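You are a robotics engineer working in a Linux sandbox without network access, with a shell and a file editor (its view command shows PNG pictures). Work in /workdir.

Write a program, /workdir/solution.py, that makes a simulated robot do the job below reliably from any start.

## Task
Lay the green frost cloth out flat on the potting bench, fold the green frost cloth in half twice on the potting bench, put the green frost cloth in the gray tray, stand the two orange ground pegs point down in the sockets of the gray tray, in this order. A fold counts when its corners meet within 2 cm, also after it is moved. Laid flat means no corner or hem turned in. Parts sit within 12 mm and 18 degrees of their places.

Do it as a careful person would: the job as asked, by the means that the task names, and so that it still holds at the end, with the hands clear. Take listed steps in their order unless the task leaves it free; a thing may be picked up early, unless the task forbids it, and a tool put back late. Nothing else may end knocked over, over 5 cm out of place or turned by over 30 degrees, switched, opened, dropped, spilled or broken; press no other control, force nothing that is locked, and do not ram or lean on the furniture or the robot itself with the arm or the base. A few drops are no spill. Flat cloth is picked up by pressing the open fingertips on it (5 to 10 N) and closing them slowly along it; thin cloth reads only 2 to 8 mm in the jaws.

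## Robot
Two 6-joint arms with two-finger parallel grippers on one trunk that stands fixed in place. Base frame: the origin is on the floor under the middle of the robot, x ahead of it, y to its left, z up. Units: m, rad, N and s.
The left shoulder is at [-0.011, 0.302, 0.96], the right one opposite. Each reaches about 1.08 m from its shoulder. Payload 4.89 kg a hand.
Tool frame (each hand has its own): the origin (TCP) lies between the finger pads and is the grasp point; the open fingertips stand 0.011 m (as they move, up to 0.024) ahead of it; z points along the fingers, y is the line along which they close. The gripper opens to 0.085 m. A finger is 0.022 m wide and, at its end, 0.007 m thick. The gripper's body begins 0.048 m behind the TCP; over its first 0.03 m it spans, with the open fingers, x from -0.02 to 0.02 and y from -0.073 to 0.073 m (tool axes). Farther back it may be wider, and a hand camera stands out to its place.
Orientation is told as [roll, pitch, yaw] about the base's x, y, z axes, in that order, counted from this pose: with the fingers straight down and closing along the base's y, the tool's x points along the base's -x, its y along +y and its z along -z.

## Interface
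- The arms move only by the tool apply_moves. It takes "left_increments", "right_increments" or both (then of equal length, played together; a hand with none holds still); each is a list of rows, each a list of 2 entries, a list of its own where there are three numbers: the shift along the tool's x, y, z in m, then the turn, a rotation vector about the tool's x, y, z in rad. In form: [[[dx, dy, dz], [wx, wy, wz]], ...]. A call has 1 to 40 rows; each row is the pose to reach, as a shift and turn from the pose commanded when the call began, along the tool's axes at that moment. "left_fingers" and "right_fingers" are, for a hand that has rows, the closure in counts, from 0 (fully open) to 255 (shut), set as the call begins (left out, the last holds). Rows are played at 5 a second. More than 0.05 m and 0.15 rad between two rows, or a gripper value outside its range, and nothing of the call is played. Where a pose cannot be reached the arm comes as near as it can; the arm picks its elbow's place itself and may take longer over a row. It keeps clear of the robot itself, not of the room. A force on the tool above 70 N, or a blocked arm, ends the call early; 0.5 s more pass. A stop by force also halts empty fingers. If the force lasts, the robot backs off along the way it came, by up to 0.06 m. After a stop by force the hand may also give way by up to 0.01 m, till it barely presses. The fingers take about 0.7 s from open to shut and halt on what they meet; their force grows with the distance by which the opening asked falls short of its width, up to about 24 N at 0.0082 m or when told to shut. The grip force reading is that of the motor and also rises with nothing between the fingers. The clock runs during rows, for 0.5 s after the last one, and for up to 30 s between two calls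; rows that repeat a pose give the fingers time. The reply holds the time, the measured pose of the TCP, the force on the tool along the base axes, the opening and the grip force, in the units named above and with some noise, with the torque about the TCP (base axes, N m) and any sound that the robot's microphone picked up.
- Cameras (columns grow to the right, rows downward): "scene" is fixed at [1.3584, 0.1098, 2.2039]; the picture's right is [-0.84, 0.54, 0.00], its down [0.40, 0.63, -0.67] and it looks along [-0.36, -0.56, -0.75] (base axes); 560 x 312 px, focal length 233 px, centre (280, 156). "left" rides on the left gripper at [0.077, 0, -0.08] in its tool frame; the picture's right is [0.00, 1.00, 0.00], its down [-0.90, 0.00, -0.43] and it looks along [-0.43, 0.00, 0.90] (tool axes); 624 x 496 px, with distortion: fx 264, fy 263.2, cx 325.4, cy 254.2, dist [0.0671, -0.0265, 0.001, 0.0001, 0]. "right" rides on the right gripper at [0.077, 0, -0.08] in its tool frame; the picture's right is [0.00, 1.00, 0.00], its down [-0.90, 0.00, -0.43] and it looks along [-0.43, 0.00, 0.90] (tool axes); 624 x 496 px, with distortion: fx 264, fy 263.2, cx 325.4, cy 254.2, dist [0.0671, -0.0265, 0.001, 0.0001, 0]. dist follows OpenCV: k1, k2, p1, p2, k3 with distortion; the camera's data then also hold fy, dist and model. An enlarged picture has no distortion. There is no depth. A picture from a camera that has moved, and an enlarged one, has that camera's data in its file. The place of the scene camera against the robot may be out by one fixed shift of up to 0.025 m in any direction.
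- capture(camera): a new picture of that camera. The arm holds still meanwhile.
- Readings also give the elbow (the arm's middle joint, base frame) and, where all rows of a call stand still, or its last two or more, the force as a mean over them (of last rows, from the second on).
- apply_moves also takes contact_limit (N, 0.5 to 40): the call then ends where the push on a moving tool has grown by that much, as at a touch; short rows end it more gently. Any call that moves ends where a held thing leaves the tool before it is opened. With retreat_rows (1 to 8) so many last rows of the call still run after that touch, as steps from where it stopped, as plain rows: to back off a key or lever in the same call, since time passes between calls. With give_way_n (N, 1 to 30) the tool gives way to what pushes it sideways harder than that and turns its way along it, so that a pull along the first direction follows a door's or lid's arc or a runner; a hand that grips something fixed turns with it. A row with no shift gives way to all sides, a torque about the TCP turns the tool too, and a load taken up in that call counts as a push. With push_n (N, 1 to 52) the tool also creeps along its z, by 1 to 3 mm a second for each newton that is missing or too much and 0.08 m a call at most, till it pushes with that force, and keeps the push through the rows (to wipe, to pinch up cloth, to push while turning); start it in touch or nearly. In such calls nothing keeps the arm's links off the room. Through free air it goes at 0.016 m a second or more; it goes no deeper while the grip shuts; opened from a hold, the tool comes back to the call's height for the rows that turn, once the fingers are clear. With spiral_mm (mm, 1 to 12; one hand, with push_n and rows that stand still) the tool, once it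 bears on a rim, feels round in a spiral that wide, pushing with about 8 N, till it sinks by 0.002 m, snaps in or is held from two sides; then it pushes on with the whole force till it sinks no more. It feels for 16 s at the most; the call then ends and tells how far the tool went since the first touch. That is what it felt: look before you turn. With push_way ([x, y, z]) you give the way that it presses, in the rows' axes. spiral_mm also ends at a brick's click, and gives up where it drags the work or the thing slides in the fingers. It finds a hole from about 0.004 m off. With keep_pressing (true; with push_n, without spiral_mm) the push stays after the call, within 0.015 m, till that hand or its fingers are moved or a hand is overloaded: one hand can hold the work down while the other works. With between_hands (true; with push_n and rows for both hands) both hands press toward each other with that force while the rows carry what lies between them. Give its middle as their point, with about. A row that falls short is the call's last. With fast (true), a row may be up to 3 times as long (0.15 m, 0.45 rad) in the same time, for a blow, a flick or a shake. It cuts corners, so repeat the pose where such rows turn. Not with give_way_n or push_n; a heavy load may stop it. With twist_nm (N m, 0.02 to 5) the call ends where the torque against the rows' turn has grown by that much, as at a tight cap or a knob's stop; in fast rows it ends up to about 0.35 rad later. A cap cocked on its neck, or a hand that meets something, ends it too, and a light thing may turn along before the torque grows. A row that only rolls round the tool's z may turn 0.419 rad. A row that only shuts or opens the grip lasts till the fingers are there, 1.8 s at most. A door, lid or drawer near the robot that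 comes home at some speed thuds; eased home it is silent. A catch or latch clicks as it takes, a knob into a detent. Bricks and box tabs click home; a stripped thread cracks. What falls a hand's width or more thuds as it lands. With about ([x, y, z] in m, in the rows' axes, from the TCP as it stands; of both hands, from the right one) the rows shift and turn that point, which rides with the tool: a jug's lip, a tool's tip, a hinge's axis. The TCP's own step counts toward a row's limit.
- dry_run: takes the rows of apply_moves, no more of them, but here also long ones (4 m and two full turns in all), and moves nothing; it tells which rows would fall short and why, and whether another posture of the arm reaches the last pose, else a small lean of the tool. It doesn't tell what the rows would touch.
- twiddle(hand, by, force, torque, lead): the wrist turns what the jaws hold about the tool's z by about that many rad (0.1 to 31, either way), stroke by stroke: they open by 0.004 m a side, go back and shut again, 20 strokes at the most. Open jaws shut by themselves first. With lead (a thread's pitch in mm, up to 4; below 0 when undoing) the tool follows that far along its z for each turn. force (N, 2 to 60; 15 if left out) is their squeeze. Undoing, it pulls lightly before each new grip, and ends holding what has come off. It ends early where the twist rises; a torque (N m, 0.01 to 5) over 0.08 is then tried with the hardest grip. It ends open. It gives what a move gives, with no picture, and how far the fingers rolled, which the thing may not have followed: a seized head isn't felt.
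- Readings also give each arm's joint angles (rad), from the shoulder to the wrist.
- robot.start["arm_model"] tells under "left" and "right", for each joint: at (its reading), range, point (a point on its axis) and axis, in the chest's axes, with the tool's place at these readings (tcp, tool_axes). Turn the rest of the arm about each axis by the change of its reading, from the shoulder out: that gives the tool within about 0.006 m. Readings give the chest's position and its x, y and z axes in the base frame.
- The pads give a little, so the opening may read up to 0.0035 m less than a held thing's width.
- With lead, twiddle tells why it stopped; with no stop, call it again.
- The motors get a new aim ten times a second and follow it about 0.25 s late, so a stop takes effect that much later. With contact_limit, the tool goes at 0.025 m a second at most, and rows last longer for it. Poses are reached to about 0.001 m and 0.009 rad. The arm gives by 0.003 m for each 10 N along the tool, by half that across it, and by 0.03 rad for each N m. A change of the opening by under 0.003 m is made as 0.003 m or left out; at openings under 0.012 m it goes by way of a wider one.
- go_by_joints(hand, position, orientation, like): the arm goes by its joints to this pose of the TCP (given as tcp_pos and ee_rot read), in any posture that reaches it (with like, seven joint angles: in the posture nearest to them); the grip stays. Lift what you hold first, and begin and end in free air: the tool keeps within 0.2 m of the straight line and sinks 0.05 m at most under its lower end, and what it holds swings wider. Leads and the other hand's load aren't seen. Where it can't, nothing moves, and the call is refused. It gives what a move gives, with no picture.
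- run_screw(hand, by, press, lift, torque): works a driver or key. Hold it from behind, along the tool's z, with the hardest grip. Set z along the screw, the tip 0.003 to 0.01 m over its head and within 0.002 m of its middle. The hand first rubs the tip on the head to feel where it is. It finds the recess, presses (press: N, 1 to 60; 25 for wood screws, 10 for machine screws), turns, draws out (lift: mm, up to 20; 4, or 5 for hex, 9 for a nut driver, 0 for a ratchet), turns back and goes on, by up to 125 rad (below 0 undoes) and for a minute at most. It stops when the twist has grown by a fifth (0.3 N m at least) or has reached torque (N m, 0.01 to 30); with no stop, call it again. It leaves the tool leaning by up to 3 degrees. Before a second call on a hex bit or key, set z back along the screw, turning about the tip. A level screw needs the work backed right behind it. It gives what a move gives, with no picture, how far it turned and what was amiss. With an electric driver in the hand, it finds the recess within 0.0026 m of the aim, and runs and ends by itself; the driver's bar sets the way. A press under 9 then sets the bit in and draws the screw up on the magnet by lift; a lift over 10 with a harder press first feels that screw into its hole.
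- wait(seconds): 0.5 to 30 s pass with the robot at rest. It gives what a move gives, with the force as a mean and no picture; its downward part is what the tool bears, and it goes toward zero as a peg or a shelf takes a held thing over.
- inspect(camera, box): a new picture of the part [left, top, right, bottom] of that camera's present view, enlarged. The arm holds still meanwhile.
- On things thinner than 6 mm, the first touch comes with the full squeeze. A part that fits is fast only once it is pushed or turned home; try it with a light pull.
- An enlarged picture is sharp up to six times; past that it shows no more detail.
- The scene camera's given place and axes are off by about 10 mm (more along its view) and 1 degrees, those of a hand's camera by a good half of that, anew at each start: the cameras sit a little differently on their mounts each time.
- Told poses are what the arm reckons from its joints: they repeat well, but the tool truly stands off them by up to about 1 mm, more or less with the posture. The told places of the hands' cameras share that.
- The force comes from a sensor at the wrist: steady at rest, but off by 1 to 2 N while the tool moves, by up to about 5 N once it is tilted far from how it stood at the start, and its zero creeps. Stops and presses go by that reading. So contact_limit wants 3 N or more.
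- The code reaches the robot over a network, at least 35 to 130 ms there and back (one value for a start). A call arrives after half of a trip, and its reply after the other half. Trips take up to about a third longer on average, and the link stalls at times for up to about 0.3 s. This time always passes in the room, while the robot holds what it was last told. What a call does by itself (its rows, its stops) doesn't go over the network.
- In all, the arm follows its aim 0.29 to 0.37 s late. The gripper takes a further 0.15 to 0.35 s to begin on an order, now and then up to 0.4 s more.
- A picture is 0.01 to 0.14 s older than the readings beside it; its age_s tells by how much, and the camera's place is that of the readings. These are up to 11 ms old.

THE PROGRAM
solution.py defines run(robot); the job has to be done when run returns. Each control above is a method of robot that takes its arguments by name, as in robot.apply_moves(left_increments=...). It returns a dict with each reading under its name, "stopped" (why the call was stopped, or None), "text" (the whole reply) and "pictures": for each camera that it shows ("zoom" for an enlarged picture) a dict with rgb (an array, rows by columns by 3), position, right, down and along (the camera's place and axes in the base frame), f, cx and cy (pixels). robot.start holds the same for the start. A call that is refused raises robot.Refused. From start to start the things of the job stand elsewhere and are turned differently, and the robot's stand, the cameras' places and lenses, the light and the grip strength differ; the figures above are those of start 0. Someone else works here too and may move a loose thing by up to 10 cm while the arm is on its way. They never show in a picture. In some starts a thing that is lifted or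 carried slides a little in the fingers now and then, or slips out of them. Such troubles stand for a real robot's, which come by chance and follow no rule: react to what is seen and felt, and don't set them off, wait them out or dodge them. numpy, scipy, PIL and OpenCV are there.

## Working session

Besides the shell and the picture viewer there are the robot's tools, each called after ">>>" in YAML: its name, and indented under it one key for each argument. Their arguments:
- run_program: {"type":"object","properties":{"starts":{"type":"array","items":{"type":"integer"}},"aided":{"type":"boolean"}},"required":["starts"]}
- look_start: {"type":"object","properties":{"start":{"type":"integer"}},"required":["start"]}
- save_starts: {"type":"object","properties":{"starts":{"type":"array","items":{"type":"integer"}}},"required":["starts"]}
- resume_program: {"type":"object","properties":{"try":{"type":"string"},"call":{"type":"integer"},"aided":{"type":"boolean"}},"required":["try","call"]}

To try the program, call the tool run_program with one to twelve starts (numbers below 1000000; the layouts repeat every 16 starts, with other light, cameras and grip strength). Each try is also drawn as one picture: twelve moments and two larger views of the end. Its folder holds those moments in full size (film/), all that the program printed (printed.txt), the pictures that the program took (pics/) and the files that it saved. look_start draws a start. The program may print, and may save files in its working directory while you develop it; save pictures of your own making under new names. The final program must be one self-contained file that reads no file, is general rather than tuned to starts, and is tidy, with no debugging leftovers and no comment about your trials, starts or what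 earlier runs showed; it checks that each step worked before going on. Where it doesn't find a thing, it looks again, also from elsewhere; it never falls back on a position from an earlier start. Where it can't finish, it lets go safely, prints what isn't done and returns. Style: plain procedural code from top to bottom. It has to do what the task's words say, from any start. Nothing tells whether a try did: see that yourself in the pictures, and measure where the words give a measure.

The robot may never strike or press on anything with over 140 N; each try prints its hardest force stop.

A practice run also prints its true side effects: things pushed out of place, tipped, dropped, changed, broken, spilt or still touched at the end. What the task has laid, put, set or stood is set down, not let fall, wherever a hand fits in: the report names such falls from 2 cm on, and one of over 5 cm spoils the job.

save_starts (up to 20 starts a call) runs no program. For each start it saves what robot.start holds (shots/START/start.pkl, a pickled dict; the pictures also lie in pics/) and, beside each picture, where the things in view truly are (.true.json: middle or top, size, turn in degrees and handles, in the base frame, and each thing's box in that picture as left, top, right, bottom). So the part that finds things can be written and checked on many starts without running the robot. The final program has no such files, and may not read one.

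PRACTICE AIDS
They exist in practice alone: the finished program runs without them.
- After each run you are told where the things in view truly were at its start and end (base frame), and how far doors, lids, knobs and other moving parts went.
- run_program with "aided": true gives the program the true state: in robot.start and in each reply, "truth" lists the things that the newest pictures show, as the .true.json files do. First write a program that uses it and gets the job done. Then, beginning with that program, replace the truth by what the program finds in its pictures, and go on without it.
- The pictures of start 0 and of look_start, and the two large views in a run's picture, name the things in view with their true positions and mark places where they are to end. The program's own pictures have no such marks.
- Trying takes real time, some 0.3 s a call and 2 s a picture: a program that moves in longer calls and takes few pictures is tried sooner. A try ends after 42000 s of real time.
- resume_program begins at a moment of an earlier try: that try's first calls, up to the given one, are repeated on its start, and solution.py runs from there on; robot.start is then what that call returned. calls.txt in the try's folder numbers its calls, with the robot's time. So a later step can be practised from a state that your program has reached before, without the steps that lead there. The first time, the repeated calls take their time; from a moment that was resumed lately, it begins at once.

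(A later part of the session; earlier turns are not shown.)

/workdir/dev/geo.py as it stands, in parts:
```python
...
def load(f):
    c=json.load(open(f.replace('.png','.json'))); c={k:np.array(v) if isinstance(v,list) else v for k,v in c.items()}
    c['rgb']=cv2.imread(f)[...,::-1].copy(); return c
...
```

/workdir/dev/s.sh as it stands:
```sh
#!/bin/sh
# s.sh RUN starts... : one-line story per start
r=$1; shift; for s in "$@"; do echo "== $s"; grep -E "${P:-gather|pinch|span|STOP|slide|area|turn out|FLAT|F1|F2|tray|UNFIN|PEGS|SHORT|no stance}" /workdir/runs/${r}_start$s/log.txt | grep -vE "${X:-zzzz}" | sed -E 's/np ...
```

```bash
cd /workdir; python3 - <<'P'
import glob, re, cv2, numpy as np
ims=[]
for s in (19,21,23,24,25,29,30,31):
    fs=sorted(glob.glob('runs/089_start%d/*.jpg'%s))
    for i,f in enumerate(fs):
        if f.endswith('_hung.jpg'):
            im=cv2.imread(fs[i-1]); im=cv2.resize(im[40:240,40:240],(400,400),interpolation=cv2.INTER_CUBIC); cv2.putText(im,str(s),(3,13),0,0.5,(0,255,255),1); ims.append(im)
ims=ims[:9]; ims+= [np.zeros_like(ims[0])]*(-len(ims)%3)
cv2.imwrite('dev/m.png',np.vstack([np.hstack(ims[i:i+3]) for i in range(0,len(ims),3)]))
P
python3 -c "
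import json;print(json.dumps([x for x in json.load(open('/workdir/shots/0/pics/'+sorted(f for f in __import__('os').listdir('/workdir/shots/0/pics') if 'scene' in f and 'true' in f)[0])) if 'cloth' in str(x)])[:900])"
```

```text
[]
```

View /workdir/dev/m.png

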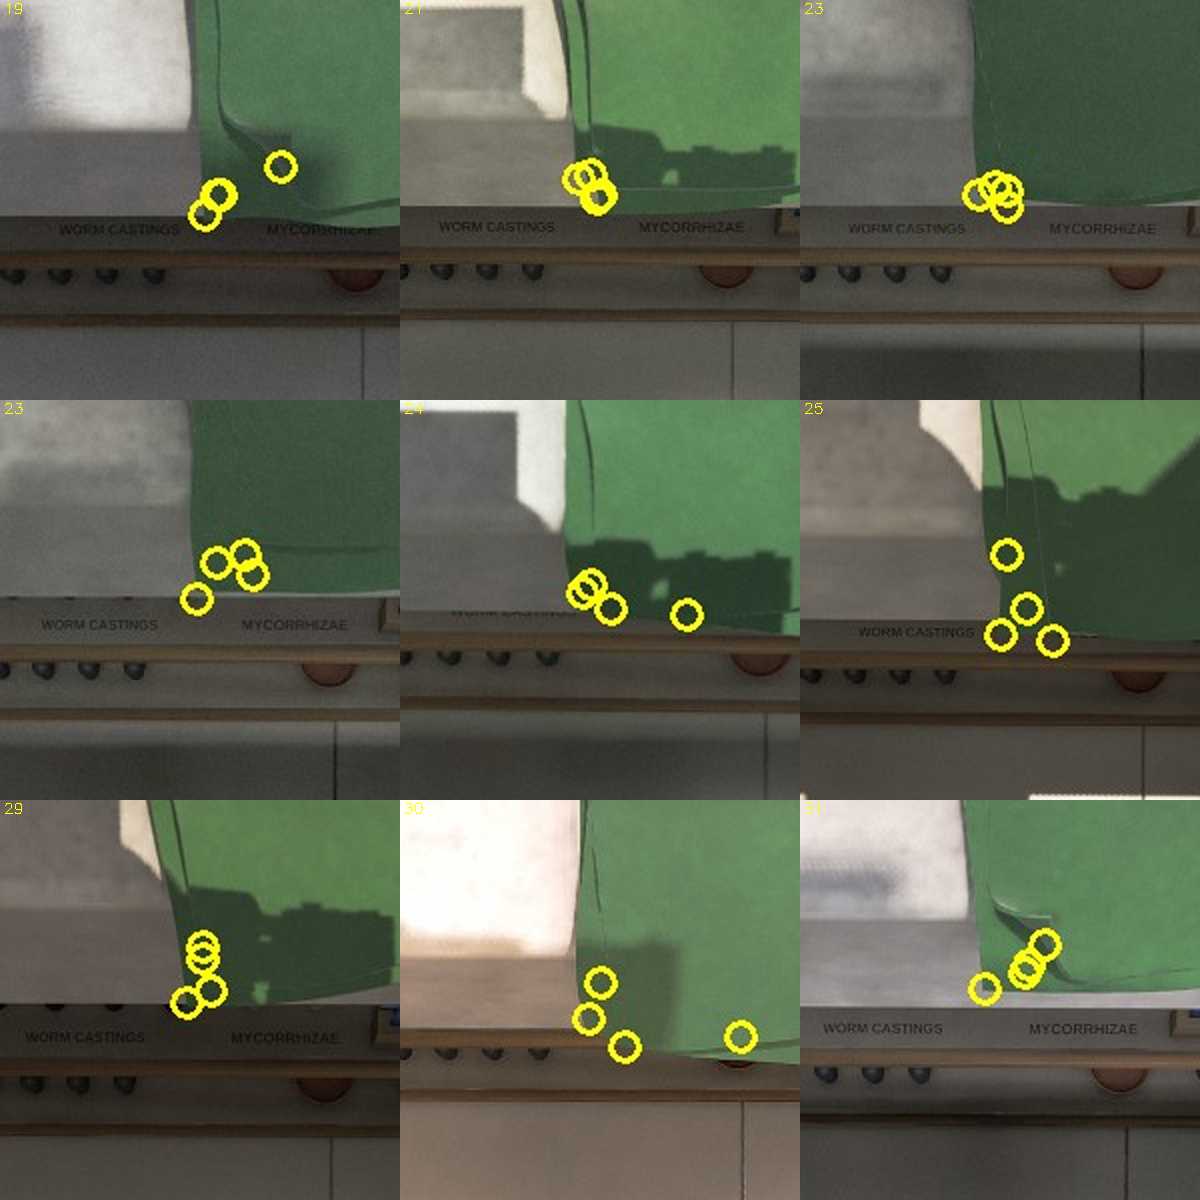

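```bash
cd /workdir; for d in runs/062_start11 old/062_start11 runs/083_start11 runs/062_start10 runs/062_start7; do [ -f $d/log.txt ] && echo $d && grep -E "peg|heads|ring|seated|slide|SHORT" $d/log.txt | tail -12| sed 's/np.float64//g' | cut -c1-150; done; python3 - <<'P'
import pickle, numpy as np
for n in (11,27,9,25,1,17):
    c=pickle.load(open('/workdir/dev/cal/%d.pkl'%n,'rb')); print(n,c['origin'].round(3),round(np.degrees(c['yaw']),1))
P
cat dev/mock2.py; sed -n 1,98p dev/mock.py
```

```text
runs/062_start11
  439 peg grip left (0.6, -0.55) [-0.226  0.069] [-0.01 -1.  ] level 0.0240 0.0359
  444 heads [(0.0), (0.0)]
  456 peg grip left (0.75, -0.4) [-0.226  0.069] [-0.01 -1.  ] level 0.0199 0.0
  463 heads [(0.0), (0.0)]
  475 peg grip left (0.6, -0.2) [-0.223  0.068] [-0.23 -0.97] level 0.0101 0.0111
  481 ring 1.5 [-0.0006 -0.0006]
  487 seated [-0.1575  0.0593  0.0145] 0.0107
  495 heads [(0.67), (0.0)]
  506 peg grip left (0.6, 0.0) [-0.226 -0.068] [-0.  1.] level 0.0102 0.0107
  515 ring 1.0 [ 0.     -0.0018]
  520 seated [-0.1558 -0.0618  0.0155] 0.0107
  527 heads [(0.65), (0.58)]
runs/083_start11
  340   SHORT {'left': (array([-0.27, -0.19,  0.07]), array([-0.26764243, -0.19487729,  0.09312784, -1.74819027,  0.06682637,  0.26222384])), 'right':
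runs/062_start10
  410 heads [(0.0), (0.0)]
  421 peg grip left (0.6, 0.0) [-0.226  0.069] [-0. -1.] level 0.0123 0.0108
  428 ring 0.9 [0.0012 0.0012]
  433 seated [-0.1557  0.0616  0.0165] 0.0108
  439 heads [(0.73), (0.0)]
  450 peg grip left (0.6, 0.0) [-0.226 -0.068] [0. 1.] level 0.0122 0.0108
  458 ring 0.5 [0.0006 0.0024]
  463 seated [-0.1552 -0.0576  0.0154] 0.0108
  469 heads [(0.68), (0.63)]
runs/062_start7
  140    slide [-0.207 -0.566] [ 0.    -0.062] [-0.8, 3.2, 7.2]
  391 heads [(0.0), (0.0)]
  402 peg grip left (0.6, 0.0) [-0.225  0.068] [ 0. -1.] level 0.0122 0.0108
  409 ring 0.5 [0.0006 0.    ]
  414 seated [-0.1567  0.061   0.0172] 0.0108
  420 heads [(0.73), (0.0)]
  432 peg grip left (0.6, 0.0) [-0.224 -0.068] [-0.  1.] level 0.0121 0.0108
  439 ring 0.0 [0.     0.0018]
  444 seated [-0.1565 -0.0581  0.0162] 0.0108
  450 heads [(0.72), (0.78)]
11 [0.514 0.3   0.802] 0.1
27 [0.514 0.302 0.8  ] 0.2
9 [ 0.823 -0.327  0.8  ] -44.9
25 [ 0.822 -0.327  0.8  ] -44.6
1 [ 0.752 -0.397  0.801] -44.7
17 [ 0.753 -0.397  0.801] -44.5
exec(open('/workdir/dev/mock.py').read().split("if __name__")[0])
snap = lambda h: {'rgb': 0}
oblique = boxed = dump = lambda *a, **k: None
D.v2 = 1
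can_go = lambda *a: True
slide0 = slide
def slide(hand, start, shift):
    slide0(hand, start, shift); G.poly = np.array(G.poly) + shift; r.append(('slide', shift.round(3)))
import re
for n in map(int, sys.argv[1:]):
    begin(n); D.thick = 0; r = []
    pinch0 = globals().setdefault("pinch0", pinch); pinch = lambda h, hold, *a: (r.append((h[0], round(hold.yaw, 1), hold.tilt, hold.place.round(2).tolist())), pinch0(h, hold, *a))[1]
    note = lambda *a: r.append(' '.join(map(str, a))) if re.search('no stance|unseen|scoop$' + '|by' * (len(sys.argv) < 4), str(a[0])) else None
    G.poly = rect(-0.235, 0.139, -0.633, -0.18); line = overview(); G.bad = {}; G.spans = [0.425]; r.append(first_fold(line)); r = r[-1:]
    y = scooping_line(); G.poly = rect(S.brink - 0.023, S.brink + 0.164, y - LONG, y); G.spans = [0.16]; D.thick = 1; r.append(second_fold())
    y = min(y, -0.245); G.poly = rect(S.brink - 0.023, S.brink + 0.203, y - 0.187, y); r.append(into_tray())
    report(n, re.sub(r' +', ' ', str(r)))
import sys, inspect, time
exec(open('/workdir/dev/kin.py').read().split("def skeleton")[0])
for f in 'flat fold pegs'.split(): exec(open('/workdir/dev/%s.py' % f).read())
scene2 = shown = scene = pairs = spread_of = keep = lambda *a, **k: None
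look = lambda *a: None
near = inhand = lambda h: ''
D = SimpleNamespace(truth=None)
G = SimpleNamespace(poly=None, pose={}, spans=[], bad={}, polys=[])
def setnow():
    for h in HANDS:
        p, a = G.pose[h]
        S.now[h+'_tcp_pos'] = S.origin + S.axes @ p; S.now[h+'_ee_rot'] = Rotation.from_matrix(S.axes @ a @ DOWN).as_euler('xyz')
def flag(kind, v):
    st = [f.function for f in inspect.stack(0)[2:8] if f.function not in ('move', 'act', 'check', 'carry', '<module>', 'flag', 'rise', 'grip')][:2]
    k = (kind, '<'.join(st))
    if v > 0 and v > G.bad.get(k, (0,))[0]: G.bad[k] = (round(float(v), 3), [G.pose[h][0].round(2).tolist() for h in HANDS])
def check():
    sk = {h: skeleton(h, *G.pose[h]) for h in HANDS}
    flag('arms', 0.18 - cdist(*sk.values()).min())
    for h in HANDS:
        p, a = G.pose[h]; flag('strain ' + h, strain(h, p, a)[0] - 0.003)
        b = arm_span(h, p, a)[1]; side = np.array([*along(b+np.pi/2), 0]); ax = unit(np.cross(a[:, 2], side))
        flag('j5 ' + h, abs(a[:, 2] @ side) - 0.97)
        j6 = np.arctan2(a[:, 1] @ ax, a[:, 1] @ np.cross(ax, a[:, 2]))
        flag('j6 ' + h, abs(j6) - 2.95)
        body = np.vstack([sk[h][20:70], [p - t*a[:, 2] for t in (0.05, 0.1, 0.15)], p + a @ [0.077, 0, -0.08]])
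        flag('bottle ' + h, 0.1 - cdist(body, [[0.056, -0.785, z] for z in (0.05, 0.1, 0.15, 0.19)]).min())
        flag('spout ' + h, 0.08 - cdist(body, [[0.23, -0.76, 0.26], [0.3, -0.7, 0.2]]).min())
        w = S.now[h + '_opening']
        hull = np.array([p + a @ [x, y, z] for z, rx, ry in ((-0.048, 0.02, 0.032 + w / 2), (-0.078, 0.025, 0.032 + w / 2), (-0.11, 0.035, 0.045), (-0.15, 0.04, 0.04)) for x in (-rx, rx) for y in (-ry, 0, ry)] + [p + a @ [0.1, y, -0.08] for y in (-0.025, 0.025)])
        flag('tray ' + h, np.minimum(np.minimum(0.15 - np.abs(hull[:, 0]), 0.13 - np.abs(hull[:, 1])), 0.07 - hull[:, 2]).max())
        flag('pegs ' + h, np.minimum(np.minimum(0.03 - np.abs(hull[:, 0] + 0.227), 0.125 - np.abs(hull[:, 1])), 0.045 - hull[:, 2]).max())
        flag('low ' + h, 0.034 - body[body[:, 0] > S.brink - 0.04, 2].min(initial=1))
        w = S.now[h + '_opening']; kn = [p + a @ [x, s * (0.032 + w / 2), z] for x in (-0.02, 0.02) for s in (1, -1) for z in (-0.048, -0.078)]
        for nm, pts, r in (('beam ', body, 0.05), ('beamk ', np.array(kn), 0.0)):
            B = S.origin + pts @ S.axes.T; flag(nm + h, np.minimum(0.18 + r - B[:, 0], 0.8 + r - B[:, 2])[np.abs(B[:, 1]) < 0.55 + r].max(initial=0))
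        flag('knuckle ' + h, max(min(k[0] - S.brink, 0.015 - k[2]) for k in kn))
def act(name, **args):
    S.now['stopped'] = None; S.now['text'] = ''
    if name == 'apply_moves':
        start = dict(G.pose); hs = [h for h in HANDS if h+'_increments' in args]; n = len(args[hs[0]+'_increments'])
        for h in hs:
            if h+'_fingers' in args: S.now[h+'_opening'] = max(0.006 if D.__dict__.get('thick') else 0.002, 0.0853*(1-args[h+'_fingers']/255))
        for i in range(n):
            for h in hs:
                d, w = args[h+'_increments'][i]; p, a = start[h]; new = p + a @ d, a @ Rotation.from_rotvec(w).as_matrix()
                k = 3 if args.get('fast') else 1; assert np.linalg.norm(new[0]-G.pose[h][0]) < 0.0501*k and Rotation.from_matrix(G.pose[h][1].T @ new[1]).magnitude() < 0.1501*k
                G.pose[h] = new
            check(); S.now['time'] += 0.2
            T = {h: G.pose[h][0] + TIP*G.pose[h][1][:, 2] for h in HANDS}
            if 'contact_limit' in args and ((T[hs[0]][2] < 0 and T[hs[0]][0] > S.brink + 0.002) or (len(hs) == 2 and np.linalg.norm(T['left']-T['right']) > G.spans[0])):
                S.now['stopped'] = 'touch'
                if len(hs) == 2: G.spans.pop(0)
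                break
        S.now['time'] += 0.7; setnow()
    return S.now
def zoom(hand, middle, half, height=0.002, cell=0.001, lowest=0):
    ticks = np.arange(-half, half, cell); x, y = np.meshgrid(middle[0]+ticks, middle[1]+ticks)
    rgb = np.full((*x.shape, 3), 180, np.uint8); c = np.array(middle[:2]) - half
    if G.polys and half > 0.3: G.poly = G.polys.pop(0)
    if half == 0.16 and G.pulls: G.pulls -= 1; cv2.fillPoly(rgb, [((np.array(rect(-0.3, -0.15, -0.22, -0.3))-c)/cell).round().astype(np.int32)], (60, 120, 70))
    cv2.fillPoly(rgb, [((np.array(G.poly)-c)/cell).round().astype(np.int32)], (60, 120, 70))
    return SimpleNamespace(rgb=rgb, shown=np.ones(x.shape, bool), corner=c, cell=cell, x=x, y=y)
def rect(x0, x1, y0, y1): return [(x0, y0), (x0, y1), (x1, y1), (x1, y0)]
finger_loads = lambda *a: (4.5, 4.5)
def find_tray():
    move(left=[eye_pose("left", (-0.2, 0, 0.32), 0.0, 0.0)], fingers=0); return SimpleNamespace(middle=np.zeros(2), yaw=0.0)
def begin(n):
    layout(n); G.bad = {}; S.brink = -0.28
    S.now = {'time': 0, **{h+k: v for h in HANDS for k, v in (('_opening', 0.085), ('_force', [0, 0, 4]), ('_ft_torque', [0, 0, 0]))}}
    G.pose = {h: reaching(h, np.array(parked(h))) for h in HANDS}; setnow()
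    S.aim = {h: np.array(parked(h)) for h in HANDS}; S.told = dict(G.pose)
    S.mount = {h: (np.array([0.077, 0, -0.08]), np.array([[0, 1, 0], [-0.9, 0, -0.43], [-0.43, 0, 0.9]]).T) for h in HANDS}
    S.lens = {h: dict(f=264, cx=325, cy=254, dist=[0.0671, -0.0265, 0.001, 0.0001, 0]) for h in HANDS}; S.fix = {h: np.zeros(6) for h in HANDS}
def report(n, *a):
    print(n, 't %.0f' % S.now['time'], *a)
    for k, v in G.bad.items(): print('    ', *k, *v)
if __name__ == '__main__':
  for n in map(int, sys.argv[1:]):
    begin(n); r = []; D.thick = 0
    G.poly = rect(-0.2, -0.05, -0.3, -0.55); r.append(pick_corner('right', corners_of(overview())[0]))
    G.poly = [(-0.235, -0.25), (-0.19, -0.35), (-0.1, -0.35), (-0.12, -0.23)]; G.pulls = 4; r.append(take_tail())
    S.turn = {h: np.pi/2 for h in HANDS}; G.spans = [0.55, 0.34]
    G.polys = [[(-0.264, -0.21), (-0.264, -0.73), (-0.06, -0.39)]]; spread(PLUMB, 0.6); clear_hands()
    G.poly = rect(-0.22, 0.1, -0.21, -0.58); r.append(take_hem(near_hem(overview()))); sl = 0.0
    xt = min(farthest('left', SIDE-0.02, LONG, 1.6), farthest('right', SIDE, 0.0, 0.2) + 0.045, 0.1) - 0.045; r.append(round(xt, 2))
    G.spans = [0.355, 0.435]; G.polys = [rect(-0.264, xt, -0.21, -0.58)]; spread(sl, 0.4); r.append(dict(S.turn)); clear_hands()
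    G.poly = rect(-0.22, 0.1, -0.19, -0.64); take_hem(near_hem(overview())); G.spans = [0.435]; spread(sl, 0.48); clear_hands()
    e = min(FAR, farthest("left", SIDE, 0.01, 0.65))
    G.poly = rect(-0.264, min(e, 0.09), -0.19, -0.64); r.append(tidy_up(overview(), []))
    G.poly = [(-0.264, -0.19), (-0.264, -0.64), (0.1, -0.64), (0.09, -0.19)]; r.append(tidy_up(overview(), []))
    for p, i in (((0.125, -0.205), (-1, -1)), ((0.125, -0.63), (-1, 1)), ((-0.22, -0.205), (1, -1)), ((-0.22, -0.63), (1, 1))):
        c = SimpleNamespace(place=np.array(p), inward=unit(i)); r.append(bool(usable(c)) and turn_out(c))
    G.poly = rect(-0.23, 0.144, -0.19, -0.643); line = overview(); r.append(lies_flat(line)); G.spans = [0.435]; first_fold(line)
    D.thick = 1; G.poly = rect(-0.22, -0.035, -0.19, -0.643); second_fold(overview())
    G.poly = rect(-0.22, -0.035, -0.24, -0.47); into_tray(overview())
    park('right'); move(left=[(-0.2, -0.2, 0.3, 0, 0, 0)], fingers=255); clear_hands()
    report(n, r)
```

```bash
cd /workdir; python3 - <<'P'
import cv2, numpy as np, glob
fs=sorted(glob.glob('runs/089_start27/film/*')); print([f.split('/')[-1] for f in fs])
ims=[cv2.imread('runs/089_start27/%s.jpg'%n) for n in ('66_kit','67_peg','69_peg','77_kit')]
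ims=[cv2.resize(i,(400,400)) for i in ims]
a=cv2.imread(fs[-2]); print(a.shape)
cv2.imwrite('dev/m.png',np.hstack(ims))
P
```

```text
['00_0s.png', '01_35s.png', '02_70s.png', '03_110s.png', '04_163s.png', '05_235s.png', '06_333s.png', '07_467s.png', '08_656s.png', '09_773s.png', '10_906s.png', '11_1017s.png']
(400, 640, 3)
```

View /workdir/dev/m.png

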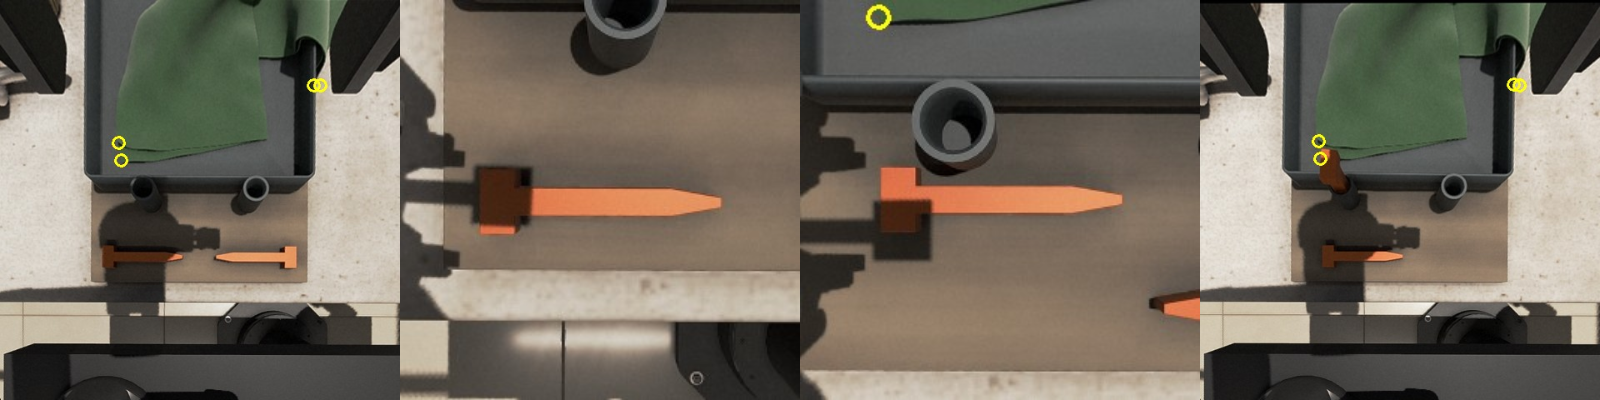

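```bash
cd /workdir; sed -E 's/np.float64//g; s/array//g; s/ +/ /g' runs/089_start25/log.txt | awk '$1>=230 && $1<=490' | grep -v "over open\|hang open" | cut -c1-190; echo; dev/s.sh 089 17 | fold -w 4000
```

```text
 236 pinch right 0.016 0.0024 k3 24 8 9 9 6 5
 245 pinch left 0.016 0.002 k0 24
 258 span 0.414 [(0.002, 'k0 24', 89), (0.0024, 'k3 25', -90)] [1.6, 2.2, 0.5]
 267 away open 0.75 [[-40,-205,22],[-284,-158,-75],[-289,-605,-99],[-38,-599,22]]
 278 area 0.73
 287 turn out [-0.008 -0.178] 0.0032
 289 area 0.73
 298 turn out [-0.028 -0.613] 0.003
 300 area 0.73
 310 slide [-0.049 -0.54 ] [ 0.071 -0.027] [-0. -0.7 -0.1] [-1.8, 5.5, 7.2]
 313 area 0.86 gaps [3, 6, 4, 6] dent 5 T 0.9
 323 slide [-0.004 -0.273] [0.08 0.009] [-0. -0.3 -0.2] [-2.1, 1.3, 2.9]
 327 area 0.98 gaps [1, 7, 2, 4] dent 7 T 0.98
 337 slide [ 0.037 -0.555] [ 0.081 -0.013] [-0. -0.6 -0.1] [-2.4, 3.6, 5.8]
 340 area 0.98 gaps [1, 7, 3, 3] dent 5 T 0.97
 340 FLAT box [[-250,-219],[122,-194],[146,-647],[-227,-648]] sides [373. 453. 373. 430.] gaps [1, 7, 3, 3] dent 5 area 0.977
 348 slide [-0.214 -0.433] [-0.056 0. ] [-0. -0. 0.] [-0.4, 0.6, 1.3]
 359 slide [-0.213 -0.434] [-0.057 0. ] [ 0. -0. 0.] [-0.6, -0.1, 1.4]
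 370 slide [-0.214 -0.434] [-0.056 0. ] [-0. -0. 0.] [-0.7, -0.4, 0.8]
 381 slide [-0.213 -0.434] [-0.056 0. ] [ 0. -0. 0.] [0.7, -1.0, 1.9]
 392 slide [-0.213 -0.434] [-0.056 0. ] [ 0. -0. 0.] [1.0, -0.4, 4.7]
 403 slide [-0.213 -0.434] [-0.056 0. ] [-0. -0. 0.] [-4.4, 3.7, 17.1]
 406 RESULT False
 408 area 0.98 gaps [3, 5, 3, 3] dent 6 T 0.98
 408 FLAT box [[-251,-218],[120,-194],[146,-646],[-227,-650]] sides [371. 453. 373. 433.] gaps [3, 5, 3, 3] dent 6 area 0.978
 415 STOP stopped in row 1 (right hand): the force on the tool passed its limit at 81 N (the readings are from after the
 418 slide [-0.214 -0.434] [-0.056 0. ] [-0. -0. 0.] [1.7, -1.9, 4.3]
 428 STOP stopped in row 1 (right hand): the force on the tool passed its limit at 77 N (the readings are from after the
 430 slide [-0.22 -0.446] [-0.022 0. ] [-0. -0. 0.] [0.3, -1.0, 1.1]
 447 STOP stopped in row 1 (right hand): the force on the tool passed its limit at 91 N (the readings are from after the
 455 pinch right 0.0 0.0028 k3 168 4 2 2 0 2
 465 pinch left 0.0 0.002 k1 165
 488 FOLD box [[-290,-210],[-122,-200],[-101,-654],[-288,-668]] sides [168. 455. 188. 457.] gaps [3, 6, 3, 3] dent 16 area 0.490

== 17
;45 A.27;65 R .24 k3 25 6 7 9 7 8;94 L .2 k1 26;113 SPAN 0.587;148 R .28 k2 42 6 6 7 4 0;160 SPAN 0.430;178 A.33;202 R .24 k2 25 9 7 10 8 2;213 L 0.0 k0 42;223 (L hand): lost;223 L 0.0 k0 41;247 L .32 k0 28 7 10 9 9 9;265 SPAN 0.438;284 A.44;308 R .2 k2 2 7 8 11 8 12;339 L 0.0 k0 47;349 L 0.0 k0 47;372 L .28 k0 27 7 9 9 8 8;398 SPAN 0.586;431 R .28 k3 65 8 5 12 8 11;455 R .24 k1 24 6 7 9 7 4;470 SPAN 0.327;506 L .2 k3 25;526 SPAN 0.581;564 R .16 k2 43 9 9 9 8 11;586 R .12 k2 43 8 11 9 9 6;604 R .08 k2 42 3 4 7 5 6;630 R .32 k2 46 8 11 10 7 10;642 SPAN 0.291;676 L .24 k0 24;694 SPAN 0.396;727 R .24 k1 24 6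 7 8 8 6;741 SPAN 0.342;777 L .2 k2 36;797 SPAN 0.514;832 R .16 k0 24 6 7 8 11 9;854 R .16 k0 13 4 7 7 2 20;873 SPAN 0.481;908 R .2 k1 5 6 7 8 8 7;925 SPAN 0.532;925 UNFINISHED the cloth does not lie flat
```

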